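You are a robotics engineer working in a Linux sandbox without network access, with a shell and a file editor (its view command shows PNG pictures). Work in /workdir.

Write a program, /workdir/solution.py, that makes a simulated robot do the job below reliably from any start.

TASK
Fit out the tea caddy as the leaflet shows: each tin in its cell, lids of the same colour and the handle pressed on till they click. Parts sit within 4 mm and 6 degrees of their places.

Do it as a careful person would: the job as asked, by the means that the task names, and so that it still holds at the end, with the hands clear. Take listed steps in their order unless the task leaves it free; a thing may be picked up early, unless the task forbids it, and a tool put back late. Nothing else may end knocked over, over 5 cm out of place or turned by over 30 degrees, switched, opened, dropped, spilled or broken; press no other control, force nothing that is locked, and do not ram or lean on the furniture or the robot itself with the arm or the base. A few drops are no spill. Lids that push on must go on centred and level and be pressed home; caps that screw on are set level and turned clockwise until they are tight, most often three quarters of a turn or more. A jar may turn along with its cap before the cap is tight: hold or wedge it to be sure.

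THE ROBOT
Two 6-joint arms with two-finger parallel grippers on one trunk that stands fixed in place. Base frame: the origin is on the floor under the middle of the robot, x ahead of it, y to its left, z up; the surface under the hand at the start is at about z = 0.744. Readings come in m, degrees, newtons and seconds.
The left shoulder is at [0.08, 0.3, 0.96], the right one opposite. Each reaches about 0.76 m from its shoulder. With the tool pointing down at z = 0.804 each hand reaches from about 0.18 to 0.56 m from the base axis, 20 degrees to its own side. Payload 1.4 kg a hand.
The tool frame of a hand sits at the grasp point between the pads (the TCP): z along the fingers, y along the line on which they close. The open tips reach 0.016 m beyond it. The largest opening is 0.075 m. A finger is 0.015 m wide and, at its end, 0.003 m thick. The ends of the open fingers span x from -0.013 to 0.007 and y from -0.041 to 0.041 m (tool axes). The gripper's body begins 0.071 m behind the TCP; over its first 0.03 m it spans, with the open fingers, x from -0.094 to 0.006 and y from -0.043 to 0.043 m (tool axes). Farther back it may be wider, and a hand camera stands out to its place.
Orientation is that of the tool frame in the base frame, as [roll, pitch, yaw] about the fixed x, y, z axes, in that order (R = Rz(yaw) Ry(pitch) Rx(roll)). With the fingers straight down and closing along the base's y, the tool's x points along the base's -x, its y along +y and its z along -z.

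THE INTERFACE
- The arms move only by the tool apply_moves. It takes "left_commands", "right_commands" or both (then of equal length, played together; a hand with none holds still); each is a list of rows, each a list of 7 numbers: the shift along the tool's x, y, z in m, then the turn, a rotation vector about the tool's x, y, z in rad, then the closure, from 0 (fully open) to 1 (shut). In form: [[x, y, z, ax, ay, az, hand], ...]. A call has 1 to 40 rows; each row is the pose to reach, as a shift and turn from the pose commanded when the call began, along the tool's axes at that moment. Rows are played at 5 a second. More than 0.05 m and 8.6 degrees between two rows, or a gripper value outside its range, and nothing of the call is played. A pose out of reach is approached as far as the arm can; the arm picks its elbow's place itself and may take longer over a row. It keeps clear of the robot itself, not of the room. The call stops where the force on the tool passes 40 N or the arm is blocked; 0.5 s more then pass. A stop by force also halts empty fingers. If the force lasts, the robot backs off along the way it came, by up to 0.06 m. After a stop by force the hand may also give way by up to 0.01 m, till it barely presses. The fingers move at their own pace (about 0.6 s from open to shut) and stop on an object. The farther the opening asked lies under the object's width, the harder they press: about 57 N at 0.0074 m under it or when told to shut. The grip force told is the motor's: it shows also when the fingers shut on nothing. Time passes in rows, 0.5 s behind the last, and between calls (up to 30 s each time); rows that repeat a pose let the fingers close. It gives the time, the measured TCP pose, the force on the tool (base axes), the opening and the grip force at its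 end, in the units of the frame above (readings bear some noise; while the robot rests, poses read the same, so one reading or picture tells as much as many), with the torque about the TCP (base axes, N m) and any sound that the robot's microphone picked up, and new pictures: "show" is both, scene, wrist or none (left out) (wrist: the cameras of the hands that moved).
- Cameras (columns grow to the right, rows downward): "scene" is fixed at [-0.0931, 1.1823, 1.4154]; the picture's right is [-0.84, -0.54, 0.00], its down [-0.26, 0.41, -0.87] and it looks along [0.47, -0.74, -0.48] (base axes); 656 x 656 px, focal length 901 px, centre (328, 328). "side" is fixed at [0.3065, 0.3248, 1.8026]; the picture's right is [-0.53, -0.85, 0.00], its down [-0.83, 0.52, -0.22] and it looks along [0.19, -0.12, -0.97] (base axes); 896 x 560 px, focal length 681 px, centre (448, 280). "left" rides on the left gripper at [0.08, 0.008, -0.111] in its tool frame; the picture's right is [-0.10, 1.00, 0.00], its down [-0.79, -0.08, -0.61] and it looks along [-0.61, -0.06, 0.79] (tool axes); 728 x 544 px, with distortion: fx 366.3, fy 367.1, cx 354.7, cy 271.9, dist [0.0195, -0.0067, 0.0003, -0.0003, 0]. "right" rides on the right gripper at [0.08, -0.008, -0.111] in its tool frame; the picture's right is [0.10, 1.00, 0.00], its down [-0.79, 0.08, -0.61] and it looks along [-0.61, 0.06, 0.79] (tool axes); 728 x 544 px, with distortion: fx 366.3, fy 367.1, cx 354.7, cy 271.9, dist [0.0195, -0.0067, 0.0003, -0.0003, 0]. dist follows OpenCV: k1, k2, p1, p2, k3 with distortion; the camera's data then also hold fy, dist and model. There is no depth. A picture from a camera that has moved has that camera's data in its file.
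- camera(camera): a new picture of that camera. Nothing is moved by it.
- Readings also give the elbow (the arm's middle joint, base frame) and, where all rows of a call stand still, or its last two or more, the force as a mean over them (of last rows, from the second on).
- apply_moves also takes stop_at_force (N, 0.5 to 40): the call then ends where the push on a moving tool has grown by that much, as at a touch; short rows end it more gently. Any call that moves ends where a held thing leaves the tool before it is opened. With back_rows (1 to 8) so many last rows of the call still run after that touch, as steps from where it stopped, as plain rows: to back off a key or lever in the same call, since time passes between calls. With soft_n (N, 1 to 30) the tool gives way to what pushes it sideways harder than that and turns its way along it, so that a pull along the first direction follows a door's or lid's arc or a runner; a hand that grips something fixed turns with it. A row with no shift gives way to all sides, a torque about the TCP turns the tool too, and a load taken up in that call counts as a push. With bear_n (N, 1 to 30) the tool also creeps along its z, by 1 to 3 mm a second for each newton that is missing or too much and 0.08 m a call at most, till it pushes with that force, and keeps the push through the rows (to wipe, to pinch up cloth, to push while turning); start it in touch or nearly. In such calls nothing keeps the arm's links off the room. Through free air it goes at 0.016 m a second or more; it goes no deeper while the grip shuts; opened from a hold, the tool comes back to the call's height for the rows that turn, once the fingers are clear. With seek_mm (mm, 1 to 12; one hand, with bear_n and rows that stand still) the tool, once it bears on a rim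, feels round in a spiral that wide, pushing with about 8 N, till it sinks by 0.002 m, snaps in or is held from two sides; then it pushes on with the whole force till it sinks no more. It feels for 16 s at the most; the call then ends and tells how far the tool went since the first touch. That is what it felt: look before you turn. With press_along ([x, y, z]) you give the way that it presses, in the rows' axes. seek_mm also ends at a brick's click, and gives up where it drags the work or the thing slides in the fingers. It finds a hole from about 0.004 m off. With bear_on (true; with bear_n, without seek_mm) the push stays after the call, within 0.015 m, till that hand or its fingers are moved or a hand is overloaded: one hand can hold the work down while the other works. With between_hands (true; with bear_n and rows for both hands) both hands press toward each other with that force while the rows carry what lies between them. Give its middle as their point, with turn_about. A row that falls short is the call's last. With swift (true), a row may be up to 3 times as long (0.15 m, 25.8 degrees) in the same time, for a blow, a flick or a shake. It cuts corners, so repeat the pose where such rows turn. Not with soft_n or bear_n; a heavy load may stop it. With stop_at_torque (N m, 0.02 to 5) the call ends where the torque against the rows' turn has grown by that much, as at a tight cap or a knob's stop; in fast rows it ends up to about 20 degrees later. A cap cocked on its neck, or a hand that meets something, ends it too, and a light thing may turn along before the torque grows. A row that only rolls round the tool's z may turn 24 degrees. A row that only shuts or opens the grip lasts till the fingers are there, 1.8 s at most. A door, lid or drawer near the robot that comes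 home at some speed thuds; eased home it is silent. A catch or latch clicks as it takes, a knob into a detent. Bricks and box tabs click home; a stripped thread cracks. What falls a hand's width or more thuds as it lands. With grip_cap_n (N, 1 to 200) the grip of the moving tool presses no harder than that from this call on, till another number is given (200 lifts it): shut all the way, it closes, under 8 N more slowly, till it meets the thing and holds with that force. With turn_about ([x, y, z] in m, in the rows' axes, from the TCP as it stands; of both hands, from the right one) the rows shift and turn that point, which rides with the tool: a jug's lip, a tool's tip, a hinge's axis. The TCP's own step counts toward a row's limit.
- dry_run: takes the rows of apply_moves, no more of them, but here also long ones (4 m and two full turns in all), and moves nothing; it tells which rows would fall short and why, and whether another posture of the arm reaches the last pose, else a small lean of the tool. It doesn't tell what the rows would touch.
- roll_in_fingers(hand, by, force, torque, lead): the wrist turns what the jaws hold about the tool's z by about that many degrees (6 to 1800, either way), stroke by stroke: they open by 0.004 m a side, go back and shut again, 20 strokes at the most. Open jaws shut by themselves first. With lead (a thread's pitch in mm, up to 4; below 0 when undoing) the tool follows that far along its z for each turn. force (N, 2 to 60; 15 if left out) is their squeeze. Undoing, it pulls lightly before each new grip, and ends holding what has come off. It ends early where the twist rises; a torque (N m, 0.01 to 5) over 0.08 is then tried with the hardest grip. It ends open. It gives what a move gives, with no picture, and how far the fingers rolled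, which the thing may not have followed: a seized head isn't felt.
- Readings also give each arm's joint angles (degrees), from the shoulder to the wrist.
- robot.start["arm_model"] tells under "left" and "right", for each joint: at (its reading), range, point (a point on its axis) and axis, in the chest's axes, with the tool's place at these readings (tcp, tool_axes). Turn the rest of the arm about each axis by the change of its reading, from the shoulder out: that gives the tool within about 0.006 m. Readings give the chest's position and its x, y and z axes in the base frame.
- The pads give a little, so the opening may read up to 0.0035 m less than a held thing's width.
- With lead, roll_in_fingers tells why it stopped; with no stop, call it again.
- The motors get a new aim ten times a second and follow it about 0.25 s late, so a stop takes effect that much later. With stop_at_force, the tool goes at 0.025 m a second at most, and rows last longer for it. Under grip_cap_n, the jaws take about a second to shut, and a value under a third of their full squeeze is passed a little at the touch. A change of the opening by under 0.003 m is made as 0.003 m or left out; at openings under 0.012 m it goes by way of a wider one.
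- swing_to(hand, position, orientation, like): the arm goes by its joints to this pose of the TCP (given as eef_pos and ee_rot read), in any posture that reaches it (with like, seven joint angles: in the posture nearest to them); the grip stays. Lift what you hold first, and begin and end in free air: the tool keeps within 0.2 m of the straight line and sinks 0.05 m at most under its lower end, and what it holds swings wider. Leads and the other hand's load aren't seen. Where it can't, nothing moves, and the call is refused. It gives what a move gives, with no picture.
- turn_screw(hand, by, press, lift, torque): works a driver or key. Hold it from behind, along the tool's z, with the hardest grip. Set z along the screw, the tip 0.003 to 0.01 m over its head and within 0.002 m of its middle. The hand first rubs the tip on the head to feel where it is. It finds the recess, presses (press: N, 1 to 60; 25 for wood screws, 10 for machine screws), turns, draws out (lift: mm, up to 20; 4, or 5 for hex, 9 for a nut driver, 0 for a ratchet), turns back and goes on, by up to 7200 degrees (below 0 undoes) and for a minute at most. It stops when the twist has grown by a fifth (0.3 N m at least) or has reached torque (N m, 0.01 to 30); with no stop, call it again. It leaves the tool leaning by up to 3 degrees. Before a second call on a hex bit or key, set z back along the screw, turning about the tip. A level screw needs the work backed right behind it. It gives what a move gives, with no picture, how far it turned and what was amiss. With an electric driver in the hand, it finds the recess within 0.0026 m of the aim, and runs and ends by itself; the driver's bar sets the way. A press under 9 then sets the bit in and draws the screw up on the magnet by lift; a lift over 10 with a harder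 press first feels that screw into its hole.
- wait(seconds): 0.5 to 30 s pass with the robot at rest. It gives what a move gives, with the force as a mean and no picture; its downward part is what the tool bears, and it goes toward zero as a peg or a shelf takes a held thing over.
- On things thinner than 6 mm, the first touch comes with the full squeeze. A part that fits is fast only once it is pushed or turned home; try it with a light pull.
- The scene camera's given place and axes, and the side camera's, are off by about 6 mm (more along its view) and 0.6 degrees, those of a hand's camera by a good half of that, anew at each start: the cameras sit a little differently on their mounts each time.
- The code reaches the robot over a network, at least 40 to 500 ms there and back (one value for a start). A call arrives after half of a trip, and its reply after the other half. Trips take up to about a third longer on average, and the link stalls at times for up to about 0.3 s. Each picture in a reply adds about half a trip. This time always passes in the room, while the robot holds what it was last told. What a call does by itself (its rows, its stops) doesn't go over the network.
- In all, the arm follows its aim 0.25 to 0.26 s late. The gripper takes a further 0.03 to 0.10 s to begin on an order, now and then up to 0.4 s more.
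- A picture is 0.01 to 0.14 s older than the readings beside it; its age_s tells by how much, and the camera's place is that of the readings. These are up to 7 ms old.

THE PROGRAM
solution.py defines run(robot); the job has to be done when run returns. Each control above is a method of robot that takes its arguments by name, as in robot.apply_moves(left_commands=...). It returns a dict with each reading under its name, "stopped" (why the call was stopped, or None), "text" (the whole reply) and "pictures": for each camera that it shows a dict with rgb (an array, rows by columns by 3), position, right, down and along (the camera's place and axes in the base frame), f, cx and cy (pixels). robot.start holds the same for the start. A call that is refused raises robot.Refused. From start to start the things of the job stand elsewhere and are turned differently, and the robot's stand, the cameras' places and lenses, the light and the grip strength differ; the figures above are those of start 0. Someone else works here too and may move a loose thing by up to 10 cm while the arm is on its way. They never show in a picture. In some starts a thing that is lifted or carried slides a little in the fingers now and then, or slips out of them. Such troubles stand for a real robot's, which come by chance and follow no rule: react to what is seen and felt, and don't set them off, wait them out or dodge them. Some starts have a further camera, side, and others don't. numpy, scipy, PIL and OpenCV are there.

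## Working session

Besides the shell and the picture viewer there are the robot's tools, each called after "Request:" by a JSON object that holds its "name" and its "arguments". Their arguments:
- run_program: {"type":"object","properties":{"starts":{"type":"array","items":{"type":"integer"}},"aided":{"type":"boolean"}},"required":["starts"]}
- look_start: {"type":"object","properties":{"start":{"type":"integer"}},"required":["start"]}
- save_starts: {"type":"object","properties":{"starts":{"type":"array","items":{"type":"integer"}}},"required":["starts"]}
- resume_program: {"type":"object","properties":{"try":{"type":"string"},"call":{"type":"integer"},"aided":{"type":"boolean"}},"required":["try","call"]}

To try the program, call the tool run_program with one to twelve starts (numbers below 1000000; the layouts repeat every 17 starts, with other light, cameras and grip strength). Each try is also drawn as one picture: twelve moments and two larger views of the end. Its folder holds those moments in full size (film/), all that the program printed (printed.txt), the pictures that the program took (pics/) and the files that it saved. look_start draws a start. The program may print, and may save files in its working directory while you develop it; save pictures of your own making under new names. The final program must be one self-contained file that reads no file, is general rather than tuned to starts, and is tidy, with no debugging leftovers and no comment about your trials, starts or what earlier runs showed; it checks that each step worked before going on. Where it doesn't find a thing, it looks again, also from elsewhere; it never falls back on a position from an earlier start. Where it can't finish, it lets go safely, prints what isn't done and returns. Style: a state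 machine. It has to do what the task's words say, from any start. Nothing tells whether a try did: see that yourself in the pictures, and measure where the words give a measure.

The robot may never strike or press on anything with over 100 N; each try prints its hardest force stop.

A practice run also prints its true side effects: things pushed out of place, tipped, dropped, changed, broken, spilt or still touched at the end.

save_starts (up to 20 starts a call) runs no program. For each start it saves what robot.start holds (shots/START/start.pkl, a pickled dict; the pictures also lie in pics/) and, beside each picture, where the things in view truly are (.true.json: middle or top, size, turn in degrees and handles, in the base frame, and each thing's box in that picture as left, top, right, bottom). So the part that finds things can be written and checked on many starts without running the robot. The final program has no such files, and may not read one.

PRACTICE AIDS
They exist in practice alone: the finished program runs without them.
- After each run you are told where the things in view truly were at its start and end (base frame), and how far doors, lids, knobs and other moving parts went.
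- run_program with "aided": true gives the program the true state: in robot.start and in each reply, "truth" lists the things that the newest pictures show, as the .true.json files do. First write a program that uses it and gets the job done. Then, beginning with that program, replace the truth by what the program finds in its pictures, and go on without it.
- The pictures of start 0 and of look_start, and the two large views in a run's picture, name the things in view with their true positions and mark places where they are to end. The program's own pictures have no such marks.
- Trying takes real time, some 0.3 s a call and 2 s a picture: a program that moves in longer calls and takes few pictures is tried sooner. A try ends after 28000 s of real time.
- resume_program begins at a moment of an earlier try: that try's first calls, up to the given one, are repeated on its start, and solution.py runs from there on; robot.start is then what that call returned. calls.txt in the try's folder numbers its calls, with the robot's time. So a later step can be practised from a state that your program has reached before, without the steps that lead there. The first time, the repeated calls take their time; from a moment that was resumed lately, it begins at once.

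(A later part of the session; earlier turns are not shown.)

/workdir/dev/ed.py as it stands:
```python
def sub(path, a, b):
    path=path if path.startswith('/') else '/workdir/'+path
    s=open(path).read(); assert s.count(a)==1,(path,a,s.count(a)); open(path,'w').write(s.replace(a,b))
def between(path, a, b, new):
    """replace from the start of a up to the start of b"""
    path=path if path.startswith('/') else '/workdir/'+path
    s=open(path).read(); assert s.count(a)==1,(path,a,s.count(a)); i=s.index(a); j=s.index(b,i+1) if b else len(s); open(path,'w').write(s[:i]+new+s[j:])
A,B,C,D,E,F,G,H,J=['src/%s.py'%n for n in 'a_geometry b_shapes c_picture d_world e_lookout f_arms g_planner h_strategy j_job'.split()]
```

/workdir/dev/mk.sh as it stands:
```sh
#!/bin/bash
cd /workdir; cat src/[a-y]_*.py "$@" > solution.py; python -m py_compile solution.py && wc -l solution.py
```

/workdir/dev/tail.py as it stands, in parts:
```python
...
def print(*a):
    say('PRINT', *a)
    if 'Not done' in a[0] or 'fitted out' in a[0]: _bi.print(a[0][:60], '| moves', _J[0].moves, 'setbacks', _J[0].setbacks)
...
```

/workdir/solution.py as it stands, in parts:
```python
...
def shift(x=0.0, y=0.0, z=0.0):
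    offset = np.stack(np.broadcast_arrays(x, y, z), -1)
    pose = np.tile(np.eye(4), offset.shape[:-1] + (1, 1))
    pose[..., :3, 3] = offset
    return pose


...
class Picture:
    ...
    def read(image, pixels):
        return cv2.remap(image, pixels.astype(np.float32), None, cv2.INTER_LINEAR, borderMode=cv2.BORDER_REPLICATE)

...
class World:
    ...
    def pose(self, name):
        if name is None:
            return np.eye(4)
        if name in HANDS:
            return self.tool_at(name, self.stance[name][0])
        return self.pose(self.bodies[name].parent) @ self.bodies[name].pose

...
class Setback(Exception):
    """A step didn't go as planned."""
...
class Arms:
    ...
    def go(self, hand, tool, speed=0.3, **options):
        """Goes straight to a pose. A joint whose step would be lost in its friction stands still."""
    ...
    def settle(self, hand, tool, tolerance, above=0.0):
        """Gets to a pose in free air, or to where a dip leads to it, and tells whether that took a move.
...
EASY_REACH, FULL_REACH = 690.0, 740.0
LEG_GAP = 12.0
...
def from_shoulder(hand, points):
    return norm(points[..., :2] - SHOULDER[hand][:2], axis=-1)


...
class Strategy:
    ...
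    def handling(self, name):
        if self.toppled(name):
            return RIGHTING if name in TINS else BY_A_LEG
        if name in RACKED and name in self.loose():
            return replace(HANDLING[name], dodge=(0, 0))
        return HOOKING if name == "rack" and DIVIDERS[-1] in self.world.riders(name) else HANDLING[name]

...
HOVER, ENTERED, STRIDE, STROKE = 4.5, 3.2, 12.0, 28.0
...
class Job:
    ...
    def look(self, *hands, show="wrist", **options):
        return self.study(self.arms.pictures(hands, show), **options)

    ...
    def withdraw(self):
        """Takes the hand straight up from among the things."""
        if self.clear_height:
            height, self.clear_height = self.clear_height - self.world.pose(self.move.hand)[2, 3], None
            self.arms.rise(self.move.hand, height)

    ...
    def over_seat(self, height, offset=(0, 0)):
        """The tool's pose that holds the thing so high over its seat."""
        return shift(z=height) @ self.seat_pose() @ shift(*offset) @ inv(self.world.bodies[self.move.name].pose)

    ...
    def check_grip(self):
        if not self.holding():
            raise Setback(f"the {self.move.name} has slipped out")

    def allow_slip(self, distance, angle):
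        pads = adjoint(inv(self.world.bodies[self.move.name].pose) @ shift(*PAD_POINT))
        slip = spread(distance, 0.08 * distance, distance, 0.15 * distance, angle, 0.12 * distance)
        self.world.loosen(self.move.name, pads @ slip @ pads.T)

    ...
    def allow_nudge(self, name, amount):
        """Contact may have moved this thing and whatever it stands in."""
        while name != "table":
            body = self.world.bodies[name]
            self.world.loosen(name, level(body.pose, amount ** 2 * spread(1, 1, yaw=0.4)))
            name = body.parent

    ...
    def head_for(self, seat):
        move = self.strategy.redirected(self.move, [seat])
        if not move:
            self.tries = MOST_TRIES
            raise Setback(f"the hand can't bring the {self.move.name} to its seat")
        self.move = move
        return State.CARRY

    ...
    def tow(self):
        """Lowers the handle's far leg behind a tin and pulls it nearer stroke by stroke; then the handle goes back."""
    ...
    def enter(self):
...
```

```bash
cd /workdir; grep "MOVE handle" runs/048_start170/log.txt; sed -n '/MOVE handle/,$p' runs/048_start170/log.txt | grep -A1 "dip\|PRINT\|push" | grep "look\|PRINT" | sed 's/ \+/ /g;s/0\././g' | cut -c1-110
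```

```text
[485 1290] == MOVE handle left -> caddy cost 0.7 tilt 15 from [458. -44.] to [521. 188.]
[514 1370] look rl ca ra ha 10 [ . -.7 2.2 . -. 2.8] lean [-.2 -. ]
[516 1375] look rl ca ra ha 10 [ .6 .5 18.7 .6 2. 2. ] lean [-.4 -.2]
[522 1390] look rl ca ra ha 10 [-. .3 21. -. -.3 2.8] lean [ .1 -.2]
[524 1395] look rl ca ra ha 10 [ .2 .6 2.5 .2 .5 2.8] lean [-.1 -.2]
[529 1407] look rl ca ra ha 10 [ .2 .4 2.7 .2 .5 2.7] lean [-. .]
[531 1412] look rl ca ra ha 10 [ .4 .4 2.3 .4 .6 2.7] lean [-.1 .1]
[536 1424] look rl ca ra ha 10 [-. -1. 2.4 -. -.7 2.8] lean [-.1 .3]
[538 1429] look rl ca ra ha 11 [ .5 .2 19.8 .5 .6 2.7] lean [-.3 .1]
[561 1489] look rl ca ra ha 11 [ .5 .1 2.5 .5 -. 2.7] lean [-.1 .1]
[563 1495] look rl ca ra ha 10 [ .5 -.1 2.1 .5 -.1 2.8] lean [-.2 .2]
[580 1538] look rl ca ra ha 10 [-1. -.3 21.3 -1. -. 2.8] lean [ .1 -.1]
[582 1543] look rl ca ra ha 11 [-.5 .4 2.9 -.5 .9 2.8] lean [ . -.2]
[595 1577] look rl ca ra ha 10 [ .7 -.7 21. .7 -.9 2.7] lean [ .1 -.1]
[597 1582] look rl ca ra ha 10 [ 1. .3 2.7 1. .3 2.7] lean [-. -.2]
[610 1613] look rl ca ra ha 11 [-.7 .6 2.8 -.7 1.6 2.4] lean [ .1 -. ]
[618 1633] look rl ca ra ha 11 [ .1 1.6 21.6 .1 2.5 2.7] lean [ .3 -.1]
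[625 1649] look rl ca ra ha 10 [-.2 -1.9 21.2 -.2 -1.3 2.7] lean [ .2 -.1]
[626 1652] PRINT ENTER: the handle doesn't go in
[652 1723] look rl ca ra ha 11 [ .7 -.5 19.4 .7 -.1 2.5] lean [-.3 . ]
[654 1728] look rl ca ra ha 11 [ .7 -.4 19. .7 .2 2.5] lean [-.4 -. ]
[664 1752] look rl ca ra ha 11 [ .4 -.9 18.9 .4 -.1 2.5] lean [-.5 .2]
[666 1757] look rl ca ra ha 11 [ .7 -.2 18. .7 .9 2.5] lean [-.7 .2]
[682 1799] look rl ca ra ha 11 [-. .7 2.8 -. .8 2.5] lean [.1 .3]
[684 1804] look rl ca ra ha 11 [-. .5 2.6 -. .8 2.4] lean [. .3]
[701 1847] look rl ca ra ha 11 [ . -1. 2.2 . -1. 2.4] lean [-.1 .2]
[703 1853] look rl ca ra ha 11 [ .6 .2 19.6 .6 .3 2.4] lean [-.2 . ]
[719 1894] look rl ca ra ha 11 [ .8 .3 2.2 .8 -.1 2.5] lean [-.1 . ]
[721 1899] look rl ca ra ha 11 [ .7 .2 2.1 .7 -. 2.5] lean [-.1 .2]
[728 1916] look rl ca ra ha 11 [-.7 -.1 2.6 -.7 .3 2.9] lean [-.1 . ]
[730 1921] look rl ca ra ha 11 [-. -.2 19.3 -. .3 2.4] lean [-.3 .1]
[737 1938] look rl ca ra ha 11 [ .9 -.3 2.3 .9 -.8 2.4] lean [-. .1]
[739 1944] look rl ca ra ha 11 [ .7 . 2.2 .7 -.4 2.4] lean [-.1 . ]
[753 1979] look rl ca ra ha 11 [-.7 .6 2.5 -.7 .8 2.3] lean [. .3]
[755 1984] look rl ca ra ha 11 [-.6 .4 2.4 -.6 .7 2.4] lean [-. .3]
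[765 2009] look rl ca ra ha 11 [ .6 1.6 21.4 .6 1.3 2.8] lean [.2 . ]
[770 2021] look rl ca ra ha 11 [-.2 -1.4 2.6 -.2 -1.7 2.4] lean [. .1]
[771 2024] PRINT ENTER: the handle doesn't go in
[795 2098] look rl ca ra ha 11 [-.2 -1.3 14.8 -.2 .2 14.6] lean [ .1 -.4]
[829 2181] PRINT The caddy is fitted out.
```

```bash
cd /workdir; export OMP_NUM_THREADS=1; for f in runs/03[568]_*/log.txt runs/04[378]_*/log.txt; do echo -n "$(sed -n '/MOVE handle.*caddy/,$p' $f | sed '/MOVE rack/,$d' | grep -c ' dip') "; done; echo; cd dev; python zv.py 48_170:666:l::n 48_170:666:r::n 48_170:721:l::n 48_170:721:r::n
```

```text
1 1 1 1 1 1 1 1 1 1 1 7 0 1 1 0 1 0 3 1 1 6 1 1 1 1 1 1 1 1 1 0 2 1 1 1 1 1 1 1 21 1 1 1 1 1 1 1 1 1 
48_170:666:l::n 666 0.53/0.43/16; 48_170:666:r::n 666 0.57/0.73/4; 48_170:721:l::n 721 0.58/0.37/16; 48_170:721:r::n 721 0.60/0.73/1; 
```

View /workdir/v/a.png

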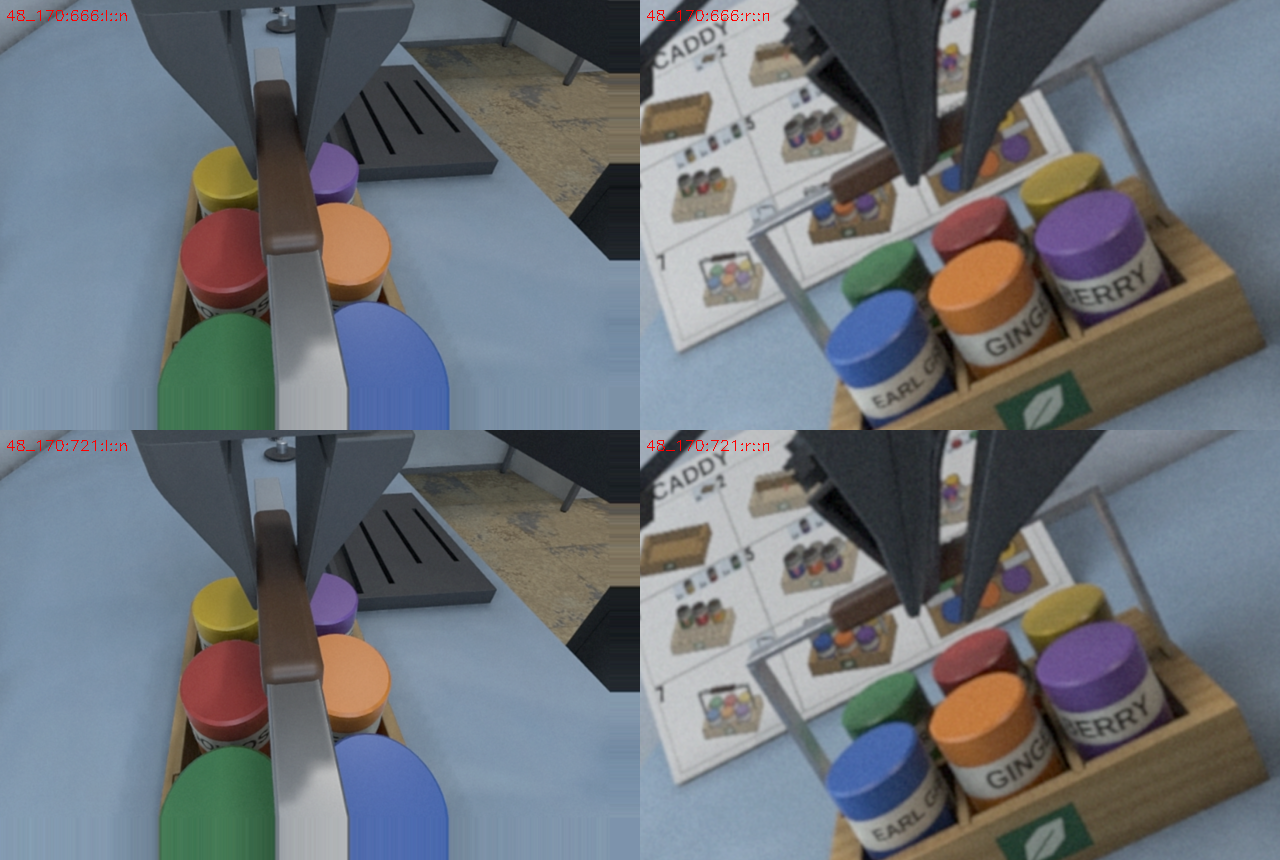

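```bash
cd /workdir; sed -n 1,32p src/a_geometry.py; sed -n '/def carry(self)/,/def enter/p' src/j_job.py; dev/mk.sh; awk 'length>120{print FILENAME": "FNR}' solution.py; grep -n "print(\|open(\|truth\|pickle\|#" solution.py | grep -v "# ------"
```

```text
"""Fit out a tea caddy: three dividers, six tins, their lids and the handle, in the leaflet's order.

Lookout finds the things in the pictures by colour and fits their edges. World, a Kalman filter,
keeps their poses and learns the arms' and cameras' errors from the same fits. Strategy picks the
next move, Planner finds free postures and paths for it, and Arms drives the soft joints. Job, at
the end of the file, is the state machine that carries out and checks each move:

    SURVEY > CHOOSE > REACH > GRIP > LIFT > CARRY > ENTER > LOWER > PRESS > RELEASE > CHECK > CHOOSE ... > FINISH

SLIDE brings the caddy, the rack or a far lid nearer, and SEARCH looks for what hasn't been seen.
A setback leads to RECOVER, and from there to RETRY with the part in hand, or to RETRIEVE without it.

Lengths are in millimetres, angles in radians unless named otherwise, poses are 4 x 4 matrices.
"""
from contextlib import suppress
from copy import deepcopy
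from dataclasses import dataclass, replace
from enum import Enum
from functools import cached_property
from itertools import chain, islice, product

import cv2
import numpy as np
from numpy.linalg import inv, norm, solve
from scipy.spatial import ConvexHull, KDTree
from scipy.spatial.transform import Rotation

DEG = np.pi / 180
SIDES = (-1, 1)
HANDS = ("left", "right")
FIXED_CAMERAS = ("side", "scene")
OTHER = {"left": "right", "right": "left"}
    def carry(self):
        name, hand, seat, lift = self.move.name, self.move.hand, self.move.seat, self.move.handling.lift
        planned = self.over_seat(lift)
        self.rest(OTHER[hand])
        self.travel(hand, self.world.joints_for(hand, planned))
        self.check_grip()
        self.watching = [hand]
        if name in RACKED or seat.depth and (self.move.handling is RIGHTING or self.tries):
            self.watch_from_aside()
        seen = self.look(*self.watching, wanted=["caddy"] * (seat.parent != "table"))
        if seat.parent != "table" and not {"caddy", seat.parent} & seen:
            self.find("caddy")
        if not self.disturbed() and alike(planned, self.over_seat(lift), 15, 8):
            return State.TOW if name == "handle" and seat.parent in TINS else State.ENTER
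        return self.head_for(seat)

    def tow(self):
        """Lowers the handle's far leg behind a tin and pulls it nearer stroke by stroke; then the handle goes back."""
        hand, tin, lift = self.move.hand, self.move.seat.parent, self.move.handling.lift
        self.clear_height = self.over_seat(lift)[2, 3]
        self.arms.settle(hand, self.over_seat(lift), 3)
        self.look(*self.watching)
        while (distance := from_shoulder(hand, self.world.pose(tin)[:3, 3])) > EASY_REACH + STROKE / 2:
            self.arms.go(hand, self.over_seat(0), 0.2)
            self.arms.settle(hand, self.over_seat(0), 3)
            self.arms.go(hand, self.over_seat(0, (-LEG_GAP - STROKE, 0)), 0.12)
            seat, body = self.move.seat.pose, self.world.bodies[tin]
            body.pose = body.pose @ seat @ shift(-STROKE) @ inv(seat)
            self.allow_nudge(tin, STROKE / 3)
            self.check_grip()
            self.allow_slip(1, 2.5)
            expected = self.seat_pose()
            if (tin not in self.look(*self.watching) or not alike(expected, self.seat_pose(), STROKE, 8)
                    or from_shoulder(hand, self.world.pose(tin)[:3, 3]) > distance - 5):
                raise Setback(f"the {tin} doesn't come along")
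        self.withdraw()
        return self.head_for(self.origin)

    def enter(self):
2431 solution.py
1955:                print(f"{state.name}: {trouble}")
1959:        print("Not done: " + ", ".join(left) if left else "The caddy is fitted out.")
1961:    # ---- looking
2049:    # ---- moving
2163:    # ---- the states
```

```bash
cd /workdir/dev; export OMP_NUM_THREADS=1; python - <<'E'
from ed import *
sub(A,'''SLIDE brings the caddy, the rack or a far lid nearer, and SEARCH looks for what hasn't been seen.
A setback leads to RECOVER, and from there to RETRY with the part in hand, or to RETRIEVE without it.
''','''SLIDE brings the caddy, the rack or a far lid nearer, TOW pulls a far tin nearer with the handle,
and SEARCH looks for what hasn't been seen. A setback leads to RECOVER, and from there to RETRY with
the part in hand, or to RETRIEVE without it.
''')
between(J,'''    def tow(self):''','''    def enter(self):''','''    def tow(self):
        """Lowers the handle's far leg behind a tin and pulls it nearer stroke by stroke; then the handle goes back."""
        hand, seat, lift = self.move.hand, self.move.seat, self.move.handling.lift
        tin, self.clear_height = seat.parent, self.over_seat(lift)[2, 3]

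        def way_left():
            return from_shoulder(hand, self.world.pose(tin)[:3, 3]) - EASY_REACH

        self.arms.settle(hand, self.over_seat(lift), 3)
        self.look(*self.watching)
        while (before := way_left()) > STROKE / 2:
            self.arms.go(hand, self.over_seat(0), 0.2)
            self.arms.settle(hand, self.over_seat(0), 3)
            self.arms.go(hand, self.over_seat(0, (-LEG_GAP - STROKE, 0)), 0.12)
            body = self.world.bodies[tin]
            body.pose = body.pose @ seat.pose @ shift(-STROKE) @ inv(seat.pose)
            self.allow_nudge(tin, STROKE / 3)
            self.check_grip()
            self.allow_slip(1, 2.5)
            if tin not in self.look(*self.watching) or way_left() > before - 5:
                raise Setback(f"the {tin} doesn't come along")
        self.withdraw()
        return self.head_for(self.origin)

''')
E
cd ..; dev/mk.sh dev/tail.py && python dev/fake.py 33 2>&1 | tail -1; dev/mk.sh; awk 'length>120{print FILENAME": "FNR}' solution.py; rm -rf src_049; cp -r src src_049; cp solution.py dev/solution_049.py
python - <<'E'
import ast,re,collections
src=open('/workdir/solution.py').read();t=ast.parse(src)
names=[n.name for n in ast.walk(t) if isinstance(n,(ast.FunctionDef,ast.ClassDef))]
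for n in t.body:
    if isinstance(n,ast.Assign): names+=[x.id for y in n.targets for x in ast.walk(y) if isinstance(x,ast.Name)]
    if isinstance(n,(ast.Import,ast.ImportFrom)): names+=[a.asname or a.name for a in n.names]
print('unused:',[n for n in names if len(re.findall(r'\b'+n+r'\b',src))<2])
E
```

```text
2509 solution.py
[369 786] PRINT The caddy is fitted out.
2434 solution.py
unused: []
```

Request:
{"name": "run_program", "arguments": {"starts": [1012,1013,1014,1015,1016,1017,1018,1019,1020,1021,1022,1023]}}

```text
start 1012: the program ran to its end; ended at 1623 s after 603 calls; force stops 0; side effects: none; picture: runs/049_start1012/film.png
truly, at the start (base frame, m): tea caddy middle [0.532, 0.141, 0.769], turned -85.0 degrees; long divider middle [0.615, -0.157, 0.771], turned -94.0 degrees; short divider middle [0.535, -0.152, 0.771], turned -94.0 degrees; short divider middle [0.575, -0.155, 0.771], turned -94.0 degrees; green tea tin middle [0.657, 0.455, 0.783], turned 79.0 degrees; red tea tin middle [0.642, 0.352, 0.783], turned -136.0 degrees; yellow tea tin middle [0.397, 0.436, 0.783], turned -161.0 degrees; blue tea tin middle [0.461, 0.336, 0.783], turned -121.0 degrees; orange tea tin middle [0.362, 0.212, 0.783], turned -99.0 degrees; purple tea tin middle [0.706, 0.245, 0.783], turned 144.0 degrees; green tin lid middle [0.473, -0.024, 0.754], turned -21.0 degrees; red tin lid middle [0.381, 0.34, 0.754], turned -87.0 degrees; yellow tin lid middle [0.39, -0.049, 0.754], turned -98.0 degrees; blue tin lid middle [0.401, -0.21, 0.754], turned -92.0 degrees; orange tin lid middle [0.381, -0.13, 0.754], turned -61.0 degrees; purple tin lid middle [0.394, 0.092, 0.754], turned -21.0 degrees
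truly, at the end (base frame, m): tea caddy middle [0.48, 0.074, 0.769], turned -97.0 degrees; long divider middle [0.48, 0.074, 0.772], turned -97.0 degrees; short divider middle [0.477, 0.045, 0.772], turned 173.0 degrees; short divider middle [0.484, 0.103, 0.772], turned -7.0 degrees; green tea tin middle [0.515, 0.131, 0.789], turned 72.0 degrees; red tea tin middle [0.508, 0.073, 0.789], turned 148.0 degrees; yellow tea tin middle [0.501, 0.014, 0.789], turned 113.0 degrees; blue tea tin middle [0.456, 0.135, 0.789], turned -48.0 degrees; orange tea tin middle [0.449, 0.078, 0.789], turned -166.0 degrees; purple tea tin middle [0.442, 0.017, 0.789], turned 178.0 degrees; green tin lid middle [0.515, 0.131, 0.822], turned -165.0 degrees; red tin lid middle [0.508, 0.073, 0.822], turned 126.0 degrees; yellow tin lid middle [0.501, 0.014, 0.822], turned -115.0 degrees; blue tin lid middle [0.456, 0.135, 0.822], turned -49.0 degrees; orange tin lid middle [0.449, 0.078, 0.822], turned -26.0 degrees; purple tin lid middle [0.442, 0.017, 0.822], turned 23.0 degrees
The caddy is fitted out.

start 1013: the program ran to its end; ended at 4319 s after 1732 calls; force stops 0; side effects: none; picture: runs/049_start1013/film.png
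truly, at the start (base frame, m): tea caddy middle [0.528, 0.063, 0.757], turned -105.0 degrees; long divider middle [0.509, -0.201, 0.759], turned -101.0 degrees; short divider middle [0.43, -0.186, 0.759], turned -101.0 degrees; short divider middle [0.47, -0.194, 0.759], turned -101.0 degrees; green tea tin middle [0.431, 0.468, 0.77], turned 131.0 degrees; red tea tin middle [0.692, 0.175, 0.77], turned 7.0 degrees; yellow tea tin middle [0.483, 0.326, 0.77], turned 153.0 degrees; blue tea tin middle [0.655, 0.018, 0.77], turned 108.0 degrees; orange tea tin middle [0.62, 0.415, 0.77], turned 3.0 degrees; purple tea tin middle [0.41, 0.147, 0.77], turned 46.0 degrees; green tin lid middle [0.378, -0.039, 0.742], turned 5.0 degrees; red tin lid middle [0.307, 0.146, 0.742], turned 164.0 degrees; yellow tin lid middle [0.379, -0.348, 0.742], turned -146.0 degrees; blue tin lid middle [0.731, -0.193, 0.742], turned -36.0 degrees; orange tin lid middle [0.276, -0.165, 0.742], turned -81.0 degrees; purple tin lid middle [0.393, 0.328, 0.742], turned -61.0 degrees
truly, at the end (base frame, m): tea caddy middle [0.497, 0.035, 0.757], turned -93.0 degrees; long divider middle [0.496, 0.035, 0.76], turned -93.0 degrees; short divider middle [0.495, 0.006, 0.76], turned 177.0 degrees; short divider middle [0.498, 0.065, 0.76], turned 177.0 degrees; green tea tin middle [0.526, 0.095, 0.776], turned 59.0 degrees; red tea tin middle [0.524, 0.037, 0.776], turned -65.0 degrees; yellow tea tin middle [0.523, -0.025, 0.776], turned 93.0 degrees; blue tea tin middle [0.469, 0.096, 0.776], turned 75.0 degrees; orange tea tin middle [0.465, 0.039, 0.776], turned 22.0 degrees; purple tea tin middle [0.462, -0.021, 0.776], turned -47.0 degrees; green tin lid middle [0.526, 0.095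, 0.81], turned -27.0 degrees; red tin lid middle [0.524, 0.037, 0.81], turned -139.0 degrees; yellow tin lid middle [0.523, -0.025, 0.81], turned -87.0 degrees; blue tin lid middle [0.469, 0.096, 0.81], turned -42.0 degrees; orange tin lid middle [0.465, 0.039, 0.81], turned 108.0 degrees; purple tin lid middle [0.462, -0.021, 0.81], turned 137.0 degrees
ENTER: the first short divider doesn't go in
ENTER: the first short divider doesn't go in
ENTER: the first short divider doesn't go in
ENTER: the blue tin doesn't go in
The caddy is fitted out.

start 1014: the program ran to its end; ended at 1397 s after 540 calls; force stops 0; side effects: none; picture: runs/049_start1014/film.png
truly, at the start (base frame, m): tea caddy middle [0.474, -0.15, 0.759], turned -146.0 degrees; long divider middle [0.286, -0.365, 0.761], turned -138.0 degrees; short divider middle [0.232, -0.306, 0.761], turned -138.0 degrees; short divider middle [0.259, -0.336, 0.761], turned -138.0 degrees; green tea tin middle [0.642, -0.074, 0.772], turned 172.0 degrees; red tea tin middle [0.631, 0.072, 0.772], turned 72.0 degrees; yellow tea tin middle [0.434, -0.026, 0.772], turned 58.0 degrees; blue tea tin middle [0.327, -0.073, 0.772], turned -163.0 degrees; orange tea tin middle [0.8, -0.098, 0.772], turned 20.0 degrees; purple tea tin middle [0.71, 0.018, 0.772], turned -104.0 degrees; green tin lid middle [0.256, -0.184, 0.744], turned 92.0 degrees; red tin lid middle [0.499, 0.067, 0.744], turned -73.0 degrees; yellow tin lid middle [0.591, -0.216, 0.744], turned -151.0 degrees; blue tin lid middle [0.158, -0.219, 0.744], turned -177.0 degrees; purple tin lid middle [0.208, -0.085, 0.744], turned 145.0 degrees; caddy handle middle [0.313, -0.395, 0.796], turned -138.0 degrees
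truly, at the end (base frame, m): tea caddy middle [0.38, -0.088, 0.759], turned -126.0 degrees; long divider middle [0.379, -0.088, 0.762], turned -126.0 degrees; short divider middle [0.397, -0.064, 0.762], turned 144.0 degrees; short divider middle [0.362, -0.112, 0.762], turned 144.0 degrees; green tea tin middle [0.435, -0.058, 0.778], turned -144.0 degrees; red tea tin middle [0.403, -0.102, 0.778], turned 97.0 degrees; yellow tea tin middle [0.369, -0.155, 0.778], turned -10.0 degrees; blue tea tin middle [0.388, -0.024, 0.778], turned -65.0 degrees; orange tea tin middle [0.356, -0.072, 0.778], turned 58.0 degrees; purple tea tin middle [0.322, -0.121, 0.778], turned -109.0 degrees; green tin lid middle [0.435, -0.058, 0.812], turned -75.0 degrees; red tin lid middle [0.403, -0.102, 0.812], turned -119.0 degrees; yellow tin lid middle [0.369, -0.155, 0.812], turned 23.0 degrees; blue tin lid middle [0.158, -0.219, 0.744], turned -177.0 degrees; purple tin lid middle [0.208, -0.085, 0.744], turned 145.0 degrees; caddy handle middle [0.38, -0.088, 0.816], turned -126.0 degrees
Not done: orange lid, blue lid, purple lid

start 1015: the program ran to its end; ended at 1285 s after 540 calls; force stops 0; side effects: none; picture: runs/049_start1015/film.png
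truly, at the start (base frame, m): tea caddy middle [0.536, 0.145, 0.761], turned -81.0 degrees; long divider middle [0.663, -0.119, 0.763], turned -65.0 degrees; short divider middle [0.59, -0.153, 0.763], turned -65.0 degrees; short divider middle [0.627, -0.136, 0.763], turned -65.0 degrees; green tea tin middle [0.435, 0.392, 0.774], turned -107.0 degrees; red tea tin middle [0.522, 0.357, 0.774], turned 16.0 degrees; yellow tea tin middle [0.451, 0.311, 0.774], turned 161.0 degrees; blue tea tin middle [0.692, 0.19, 0.774], turned -87.0 degrees; orange tea tin middle [0.352, 0.333, 0.774], turned 62.0 degrees; purple tea tin middle [0.626, 0.325, 0.774], turned 166.0 degrees; green tin lid middle [0.418, 0.054, 0.746], turned 116.0 degrees; red tin lid middle [0.327, 0.232, 0.746], turned -133.0 degrees; yellow tin lid middle [0.386, 0.146, 0.746], turned -61.0 degrees; blue tin lid middle [0.442, -0.215, 0.746], turned -12.0 degrees; orange tin lid middle [0.484, -0.068, 0.746], turned -163.0 degrees; purple tin lid middle [0.386, -0.09, 0.746], turned 180.0 degrees
truly, at the end (base frame, m): tea caddy middle [0.53, 0.146, 0.761], turned -81.0 degrees; long divider middle [0.53, 0.146, 0.764], turned -81.0 degrees; short divider middle [0.525, 0.175, 0.764], turned 9.0 degrees; short divider middle [0.534, 0.117, 0.764], turned 9.0 degrees; green tea tin middle [0.548, 0.21, 0.78], turned 47.0 degrees; red tea tin middle [0.557, 0.152, 0.78], turned -44.0 degrees; yellow tea tin middle [0.565, 0.094, 0.78], turned 130.0 degrees; blue tea tin middle [0.491, 0.201, 0.78], turned -98.0 degrees; orange tea tin middle [0.499, 0.143, 0.78], turned 39.0 degrees; purple tea tin middle [0.508, 0.085, 0.78], turned 133.0 degrees; green tin lid middle [0.548, 0.21,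 0.814], turned 64.0 degrees; red tin lid middle [0.557, 0.152, 0.814], turned -85.0 degrees; yellow tin lid middle [0.565, 0.094, 0.814], turned -62.0 degrees; blue tin lid middle [0.491, 0.201, 0.814], turned -4.0 degrees; orange tin lid middle [0.499, 0.143, 0.814], turned -134.0 degrees; purple tin lid middle [0.508, 0.085, 0.814], turned -162.0 degrees
The caddy is fitted out.

start 1016: the program ran to its end; ended at 1310 s after 580 calls; force stops 0; side effects: none; picture: runs/049_start1016/film.png
truly, at the start (base frame, m): tea caddy middle [0.518, 0.064, 0.763], turned -81.0 degrees; long divider middle [0.665, -0.228, 0.765], turned -80.0 degrees; short divider middle [0.586, -0.241, 0.765], turned -80.0 degrees; short divider middle [0.626, -0.235, 0.765], turned -80.0 degrees; green tea tin middle [0.342, 0.371, 0.777], turned 126.0 degrees; red tea tin middle [0.623, 0.452, 0.777], turned 149.0 degrees; yellow tea tin middle [0.555, 0.253, 0.777], turned -113.0 degrees; blue tea tin middle [0.423, 0.265, 0.777], turned -40.0 degrees; orange tea tin middle [0.541, 0.417, 0.777], turned 160.0 degrees; purple tea tin middle [0.673, 0.189, 0.777], turned 11.0 degrees; green tin lid middle [0.369, -0.033, 0.748], turned -88.0 degrees; red tin lid middle [0.379, 0.078, 0.748], turned 144.0 degrees; yellow tin lid middle [0.497, -0.255, 0.748], turned -70.0 degrees; blue tin lid middle [0.396, -0.111, 0.748], turned -172.0 degrees; orange tin lid middle [0.798, -0.206, 0.748], turned 178.0 degrees; purple tin lid middle [0.336, 0.227, 0.748], turned -127.0 degrees
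truly, at the end (base frame, m): tea caddy middle [0.468, 0.018, 0.763], turned -93.0 degrees; long divider middle [0.467, 0.019, 0.766], turned 87.0 degrees; short divider middle [0.466, -0.011, 0.766], turned -2.0 degrees; short divider middle [0.469, 0.048, 0.766], turned -3.0 degrees; green tea tin middle [0.498, 0.078, 0.783], turned -166.0 degrees; red tea tin middle [0.495, 0.02, 0.783], turned 66.0 degrees; yellow tea tin middle [0.493, -0.044, 0.783], turned -154.0 degrees; blue tea tin middle [0.439, 0.081, 0.783], turned -22.0 degrees; orange tea tin middle [0.436, 0.018, 0.783], turned -87.0 degrees; purple tea tin middle [0.434, -0.038, 0.783], turned 60.0 degrees; green tin lid middle [0.498, 0.078, 0.816], turned -130.0 degrees; red tin lid middle [0.495, 0.02, 0.816], turned 101.0 degrees; yellow tin lid middle [0.493, -0.044, 0.816], turned -122.0 degrees; blue tin lid middle [0.439, 0.081, 0.816], turned -44.0 degrees; orange tin lid middle [0.436, 0.018, 0.816], turned -127.0 degrees; purple tin lid middle [0.434, -0.038, 0.816], turned -149.0 degrees
The caddy is fitted out.

start 1017: the program ran to its end; ended at 1596 s after 604 calls; force stops 0; side effects: none; picture: runs/049_start1017/film.png
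truly, at the start (base frame, m): tea caddy middle [0.725, 0.168, 0.757], turned -111.0 degrees; long divider middle [0.564, -0.251, 0.759], turned -123.0 degrees; short divider middle [0.497, -0.208, 0.759], turned -123.0 degrees; short divider middle [0.531, -0.23, 0.759], turned -123.0 degrees; green tea tin middle [0.443, 0.258, 0.771], turned 3.0 degrees; red tea tin middle [0.587, 0.374, 0.771], turned 49.0 degrees; yellow tea tin middle [0.473, 0.334, 0.771], turned -110.0 degrees; blue tea tin middle [0.598, 0.205, 0.771], turned 143.0 degrees; orange tea tin middle [0.736, 0.361, 0.771], turned 58.0 degrees; purple tea tin middle [0.527, 0.083, 0.771], turned 169.0 degrees; green tin lid middle [0.378, -0.247, 0.742], turned -159.0 degrees; red tin lid middle [0.434, 0.091, 0.742], turned 77.0 degrees; yellow tin lid middle [0.382, -0.03, 0.742], turned 7.0 degrees; blue tin lid middle [0.544, -0.047, 0.742], turned -38.0 degrees; orange tin lid middle [0.718, -0.256, 0.742], turned -121.0 degrees; purple tin lid middle [0.399, -0.157, 0.742], turned -134.0 degrees
truly, at the end (base frame, m): tea caddy middle [0.508, 0.023, 0.757], turned -98.0 degrees; long divider middle [0.508, 0.023, 0.76], turned -98.0 degrees; short divider middle [0.504, -0.006, 0.76], turned 172.0 degrees; short divider middle [0.513, 0.052, 0.76], turned 172.0 degrees; green tea tin middle [0.544, 0.079, 0.777], turned -2.0 degrees; red tea tin middle [0.536, 0.022, 0.777], turned -18.0 degrees; yellow tea tin middle [0.527, -0.038, 0.777], turned -180.0 degrees; blue tea tin middle [0.486, 0.085, 0.777], turned 71.0 degrees; orange tea tin middle [0.477, 0.026, 0.777], turned 75.0 degrees; purple tea tin middle [0.469, -0.032, 0.777], turned 161.0 degrees; green tin lid middle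 [0.544, 0.079, 0.81], turned -149.0 degrees; red tin lid middle [0.536, 0.022, 0.81], turned 26.0 degrees; yellow tin lid middle [0.527, -0.038, 0.81], turned 39.0 degrees; blue tin lid middle [0.486, 0.085, 0.81], turned -176.0 degrees; orange tin lid middle [0.477, 0.026, 0.81], turned -90.0 degrees; purple tin lid middle [0.469, -0.032, 0.81], turned 48.0 degrees
The caddy is fitted out.

start 1018: the program ran to its end; ended at 1144 s after 499 calls; force stops 0; side effects: none; picture: runs/049_start1018/film.png
truly, at the start (base frame, m): tea caddy middle [0.497, 0.373, 0.768], turned -166.0 degrees; long divider middle [0.56, 0.047, 0.77], turned -82.0 degrees; short divider middle [0.481, 0.035, 0.77], turned -82.0 degrees; short divider middle [0.521, 0.041, 0.77], turned -82.0 degrees; green tea tin middle [0.549, 0.588, 0.782], turned 95.0 degrees; red tea tin middle [0.4, 0.49, 0.782], turned -101.0 degrees; yellow tea tin middle [0.387, 0.573, 0.782], turned 119.0 degrees; blue tea tin middle [0.332, 0.36, 0.782], turned 70.0 degrees; orange tea tin middle [0.224, 0.401, 0.782], turned 72.0 degrees; purple tea tin middle [0.283, 0.537, 0.782], turned 71.0 degrees; green tin lid middle [0.429, 0.22, 0.753], turned -84.0 degrees; red tin lid middle [0.207, 0.497, 0.753], turned -156.0 degrees; yellow tin lid middle [0.408, -0.087, 0.753], turned 102.0 degrees; blue tin lid middle [0.655, 0.142, 0.753], turned 21.0 degrees; orange tin lid middle [0.326, -0.012, 0.753], turned 89.0 degrees; purple tin lid middle [0.351, 0.112, 0.753], turned 144.0 degrees
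truly, at the end (base frame, m): tea caddy middle [0.493, 0.373, 0.768], turned -167.0 degrees; long divider middle [0.493, 0.373, 0.771], turned 13.0 degrees; short divider middle [0.521, 0.38, 0.771], turned -77.0 degrees; short divider middle [0.464, 0.366, 0.771], turned 103.0 degrees; green tea tin middle [0.555, 0.358, 0.788], turned 59.0 degrees; red tea tin middle [0.499, 0.345, 0.788], turned 173.0 degrees; yellow tea tin middle [0.441, 0.331, 0.788], turned -176.0 degrees; blue tea tin middle [0.541, 0.416, 0.788], turned -114.0 degrees; orange tea tin middle [0.484, 0.402, 0.788], turned -94.0 degrees; purple tea tin middle [0.427, 0.387, 0.788], turned 15.0 degrees; green tin lid middle [0.555, 0.358, 0.821], turned -21.0 degrees; red tin lid middle [0.499, 0.345, 0.821], turned 108.0 degrees; yellow tin lid middle [0.441, 0.331, 0.821], turned 24.0 degrees; blue tin lid middle [0.541, 0.416, 0.821], turned 103.0 degrees; orange tin lid middle [0.484, 0.402, 0.821], turned -100.0 degrees; purple tin lid middle [0.427, 0.387, 0.821], turned -133.0 degrees
LIFT: stopped in row 6 (left hand): the held thing left the tool; the commanded pose is now the measured one
Not done: handle

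start 1019: the program ran to its end; ended at 1027 s after 449 calls; force stops 0; side effects: none; picture: runs/049_start1019/film.png
truly, at the start (base frame, m): tea caddy middle [0.529, 0.007, 0.766], turned 89.0 degrees; long divider middle [0.507, -0.235, 0.768], turned -100.0 degrees; short divider middle [0.429, -0.221, 0.768], turned -100.0 degrees; short divider middle [0.468, -0.228, 0.768], turned -100.0 degrees; green tea tin middle [0.632, 0.293, 0.779], turned -26.0 degrees; red tea tin middle [0.442, 0.346, 0.779], turned 94.0 degrees; yellow tea tin middle [0.459, 0.265, 0.779], turned -13.0 degrees; blue tea tin middle [0.758, 0.318, 0.779], turned -97.0 degrees; orange tea tin middle [0.659, 0.008, 0.779], turned -160.0 degrees; purple tea tin middle [0.718, 0.12, 0.779], turned -73.0 degrees; green tin lid middle [0.367, -0.124, 0.751], turned 75.0 degrees; red tin lid middle [0.466, 0.177, 0.751], turned 157.0 degrees; yellow tin lid middle [0.665, -0.11, 0.751], turned 134.0 degrees; blue tin lid middle [0.317, -0.224, 0.751], turned 169.0 degrees; orange tin lid middle [0.389, -0.385, 0.751], turned -58.0 degrees; purple tin lid middle [0.409, 0.094, 0.751], turned 13.0 degrees
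truly, at the end (base frame, m): tea caddy middle [0.511, 0.004, 0.766], turned 88.0 degrees; long divider middle [0.51, 0.004, 0.769], turned -92.0 degrees; short divider middle [0.509, -0.025, 0.769], turned 178.0 degrees; short divider middle [0.511, 0.034, 0.769], turned 178.0 degrees; green tea tin middle [0.478, -0.052, 0.785], turned -88.0 degrees; red tea tin middle [0.479, 0.007, 0.785], turned 31.0 degrees; yellow tea tin middle [0.481, 0.062, 0.785], turned -18.0 degrees; blue tea tin middle [0.538, -0.058, 0.785], turned -106.0 degrees; orange tea tin middle [0.699, -0.034, 0.769], turned -128.0 degrees; purple tea tin middle [0.54, 0.063, 0.785], turned -52.0 degrees; green tin lid middle [0.478, -0.052, 0.819], turned -166.0 degrees; red tin lid middle [0.479, 0.007, 0.819], turned 165.0 degrees; yellow tin lid middle [0.481, 0.062, 0.819], turned 113.0 degrees; blue tin lid middle [0.538, -0.058, 0.819], turned 98.0 degrees; orange tin lid middle [0.389, -0.385, 0.751], turned -58.0 degrees; purple tin lid middle [0.54, 0.063, 0.819], turned -9.0 degrees
LIFT: stopped in row 8 (left hand): the held thing left the tool; the commanded pose is now the measured one
CARRY: stopped in row 7 (right hand): the held thing left the tool; the commanded pose is now the measured one
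Not done: orange tin, orange lid

start 1020: the program ran to its end; ended at 1335 s after 533 calls; force stops 0; side effects: none; picture: runs/049_start1020/film.png
truly, at the start (base frame, m): tea caddy middle [0.527, 0.186, 0.757], turned -84.0 degrees; long divider middle [0.655, -0.04, 0.759], turned -87.0 degrees; short divider middle [0.575, -0.044, 0.759], turned -87.0 degrees; short divider middle [0.615, -0.042, 0.759], turned -87.0 degrees; green tea tin middle [0.339, 0.387, 0.771], turned -168.0 degrees; red tea tin middle [0.451, 0.381, 0.771], turned 99.0 degrees; yellow tea tin middle [0.641, 0.268, 0.771], turned -166.0 degrees; blue tea tin middle [0.653, 0.123, 0.771], turned 71.0 degrees; orange tea tin middle [0.385, 0.247, 0.771], turned 168.0 degrees; purple tea tin middle [0.548, 0.367, 0.771], turned 20.0 degrees; green tin lid middle [0.42, -0.048, 0.742], turned 166.0 degrees; red tin lid middle [0.346, 0.524, 0.742], turned -77.0 degrees; yellow tin lid middle [0.392, 0.08, 0.742], turned 52.0 degrees; blue tin lid middle [0.473, -0.18, 0.742], turned 81.0 degrees; orange tin lid middle [0.362, -0.2, 0.742], turned 71.0 degrees; purple tin lid middle [0.378, 0.165, 0.742], turned 25.0 degrees
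truly, at the end (base frame, m): tea caddy middle [0.52, 0.186, 0.757], turned -84.0 degrees; long divider middle [0.519, 0.187, 0.76], turned -84.0 degrees; short divider middle [0.516, 0.216, 0.76], turned 6.0 degrees; short divider middle [0.522, 0.157, 0.76], turned 6.0 degrees; green tea tin middle [0.544, 0.247, 0.777], turned -92.0 degrees; red tea tin middle [0.547, 0.191, 0.777], turned -105.0 degrees; yellow tea tin middle [0.553, 0.133, 0.777], turned 170.0 degrees; blue tea tin middle [0.483, 0.243, 0.777], turned 46.0 degrees; orange tea tin middle [0.488, 0.186, 0.777], turned -134.0 degrees; purple tea tin middle [0.494, 0.126, 0.777], turned -15.0 degrees; green tin lid middle [0.544, 0.247, 0.81], turned 51.0 degrees; red tin lid middle [0.547, 0.191, 0.81], turned 39.0 degrees; yellow tin lid middle [0.553, 0.133, 0.81], turned 27.0 degrees; blue tin lid middle [0.483, 0.243, 0.81], turned 127.0 degrees; orange tin lid middle [0.488, 0.186, 0.81], turned 97.0 degrees; purple tin lid middle [0.494, 0.126, 0.81], turned -19.0 degrees
The caddy is fitted out.

start 1021: the program ran to its end; ended at 1318 s after 520 calls; force stops 0; side effects: none; picture: runs/049_start1021/film.png
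truly, at the start (base frame, m): tea caddy middle [0.468, 0.4, 0.753], turned -81.0 degrees; long divider middle [0.557, 0.129, 0.755], turned -63.0 degrees; short divider middle [0.486, 0.093, 0.755], turned -63.0 degrees; short divider middle [0.521, 0.111, 0.755], turned -63.0 degrees; green tea tin middle [0.629, 0.735, 0.766], turned 151.0 degrees; red tea tin middle [0.229, 0.677, 0.766], turned 131.0 degrees; yellow tea tin middle [0.477, 0.584, 0.766], turned 60.0 degrees; blue tea tin middle [0.299, 0.345, 0.766], turned -74.0 degrees; orange tea tin middle [0.465, 0.724, 0.766], turned -119.0 degrees; purple tea tin middle [0.592, 0.388, 0.766], turned 38.0 degrees; green tin lid middle [0.364, 0.274, 0.738], turned 171.0 degrees; red tin lid middle [0.33, 0.438, 0.738], turned 24.0 degrees; yellow tin lid middle [0.313, 0.186, 0.738], turned 17.0 degrees; blue tin lid middle [0.389, 0.0, 0.738], turned -130.0 degrees; orange tin lid middle [0.331, 0.08, 0.738], turned -29.0 degrees; purple tin lid middle [0.32, 0.579, 0.738], turned 157.0 degrees
truly, at the end (base frame, m): tea caddy middle [0.462, 0.399, 0.753], turned -81.0 degrees; long divider middle [0.462, 0.399, 0.756], turned 99.0 degrees; short divider middle [0.458, 0.428, 0.756], turned 9.0 degrees; short divider middle [0.467, 0.37, 0.756], turned 9.0 degrees; green tea tin middle [0.482, 0.462, 0.772], turned 74.0 degrees; red tea tin middle [0.49, 0.403, 0.772], turned -119.0 degrees; yellow tea tin middle [0.499, 0.347, 0.772], turned -153.0 degrees; blue tea tin middle [0.422, 0.453, 0.772], turned 34.0 degrees; orange tea tin middle [0.431, 0.395, 0.772], turned 171.0 degrees; purple tea tin middle [0.441, 0.335, 0.772], turned 7.0 degrees; green tin lid middle [0.482, 0.462, 0.806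], turned -149.0 degrees; red tin lid middle [0.49, 0.403, 0.806], turned -36.0 degrees; yellow tin lid middle [0.499, 0.347, 0.806], turned 115.0 degrees; blue tin lid middle [0.422, 0.453, 0.806], turned 38.0 degrees; orange tin lid middle [0.431, 0.395, 0.806], turned 59.0 degrees; purple tin lid middle [0.441, 0.335, 0.806], turned 115.0 degrees
The caddy is fitted out.

start 1022: the program ran to its end; ended at 1448 s after 563 calls; force stops 0; side effects: none; picture: runs/049_start1022/film.png
truly, at the start (base frame, m): tea caddy middle [0.539, 0.169, 0.761], turned 22.0 degrees; long divider middle [0.694, -0.048, 0.763], turned -68.0 degrees; short divider middle [0.62, -0.078, 0.763], turned -68.0 degrees; short divider middle [0.657, -0.063, 0.763], turned -68.0 degrees; green tea tin middle [0.443, 0.524, 0.775], turned -81.0 degrees; red tea tin middle [0.579, 0.465, 0.775], turned 118.0 degrees; yellow tea tin middle [0.384, 0.372, 0.775], turned 83.0 degrees; blue tea tin middle [0.349, 0.47, 0.775], turned 109.0 degrees; orange tea tin middle [0.427, 0.288, 0.775], turned 161.0 degrees; purple tea tin middle [0.522, 0.586, 0.775], turned -33.0 degrees; green tin lid middle [0.387, 0.075, 0.746], turned 1.0 degrees; red tin lid middle [0.293, 0.386, 0.746], turned 15.0 degrees; yellow tin lid middle [0.514, 0.022, 0.746], turned -79.0 degrees; blue tin lid middle [0.448, -0.225, 0.746], turned -179.0 degrees; orange tin lid middle [0.524, -0.109, 0.746], turned -4.0 degrees; purple tin lid middle [0.547, 0.343, 0.746], turned 20.0 degrees
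truly, at the end (base frame, m): tea caddy middle [0.533, 0.173, 0.761], turned 23.0 degrees; long divider middle [0.533, 0.173, 0.764], turned 23.0 degrees; short divider middle [0.56, 0.184, 0.764], turned -67.0 degrees; short divider middle [0.506, 0.161, 0.764], turned -67.0 degrees; green tea tin middle [0.465, 0.178, 0.781], turned 63.0 degrees; red tea tin middle [0.519, 0.201, 0.781], turned 101.0 degrees; yellow tea tin middle [0.575, 0.223, 0.781], turned 66.0 degrees; blue tea tin middle [0.488, 0.124, 0.781], turned -59.0 degrees; orange tea tin middle [0.542, 0.147, 0.781], turned -57.0 degrees; purple tea tin middle [0.597, 0.168, 0.781], turned -100.0 degrees; green tin lid middle [0.465, 0.178, 0.814], turned 134.0 degrees; red tin lid middle [0.519, 0.201, 0.814], turned 67.0 degrees; yellow tin lid middle [0.575, 0.223, 0.814], turned 123.0 degrees; blue tin lid middle [0.488, 0.124, 0.814], turned -176.0 degrees; orange tin lid middle [0.542, 0.147, 0.814], turned 38.0 degrees; purple tin lid middle [0.597, 0.168, 0.814], turned -7.0 degrees
The caddy is fitted out.

start 1023: the program ran to its end; ended at 1231 s after 498 calls; force stops 0; side effects: none; picture: runs/049_start1023/film.png
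truly, at the start (base frame, m): tea caddy middle [0.598, 0.064, 0.753], turned 6.0 degrees; long divider middle [0.567, -0.155, 0.755], turned -67.0 degrees; short divider middle [0.493, -0.186, 0.755], turned -67.0 degrees; short divider middle [0.53, -0.171, 0.755], turned -67.0 degrees; green tea tin middle [0.48, 0.32, 0.767], turned -39.0 degrees; red tea tin middle [0.647, 0.189, 0.767], turned -82.0 degrees; yellow tea tin middle [0.391, 0.313, 0.767], turned 159.0 degrees; blue tea tin middle [0.499, 0.197, 0.767], turned 4.0 degrees; orange tea tin middle [0.658, 0.423, 0.767], turned 90.0 degrees; purple tea tin middle [0.562, 0.354, 0.767], turned 120.0 degrees; green tin lid middle [0.377, -0.117, 0.738], turned 79.0 degrees; red tin lid middle [0.443, 0.417, 0.738], turned -6.0 degrees; yellow tin lid middle [0.39, -0.217, 0.738], turned -23.0 degrees; blue tin lid middle [0.51, -0.362, 0.738], turned -70.0 degrees; orange tin lid middle [0.406, -0.313, 0.738], turned 77.0 degrees; purple tin lid middle [0.408, 0.088, 0.738], turned -73.0 degrees
truly, at the end (base frame, m): tea caddy middle [0.412, 0.003, 0.753], turned 18.0 degrees; long divider middle [0.412, 0.004, 0.756], turned 18.0 degrees; short divider middle [0.383, -0.006, 0.756], turned 108.0 degrees; short divider middle [0.44, 0.012, 0.756], turned 108.0 degrees; green tea tin middle [0.345, 0.013, 0.773], turned 109.0 degrees; red tea tin middle [0.4, 0.033, 0.773], turned -53.0 degrees; yellow tea tin middle [0.456, 0.05, 0.773], turned -153.0 degrees; blue tea tin middle [0.365, -0.044, 0.773], turned 174.0 degrees; orange tea tin middle [0.42, -0.025, 0.773], turned 39.0 degrees; purple tea tin middle [0.478, -0.004, 0.773], turned 78.0 degrees; green tin lid middle [0.345, 0.013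, 0.807], turned 156.0 degrees; red tin lid middle [0.4, 0.033, 0.807], turned 92.0 degrees; yellow tin lid middle [0.456, 0.05, 0.807], turned 34.0 degrees; blue tin lid middle [0.365, -0.044, 0.807], turned -150.0 degrees; orange tin lid middle [0.42, -0.025, 0.807], turned 85.0 degrees; purple tin lid middle [0.478, -0.004, 0.807], turned -36.0 degrees
The caddy is fitted out.
```

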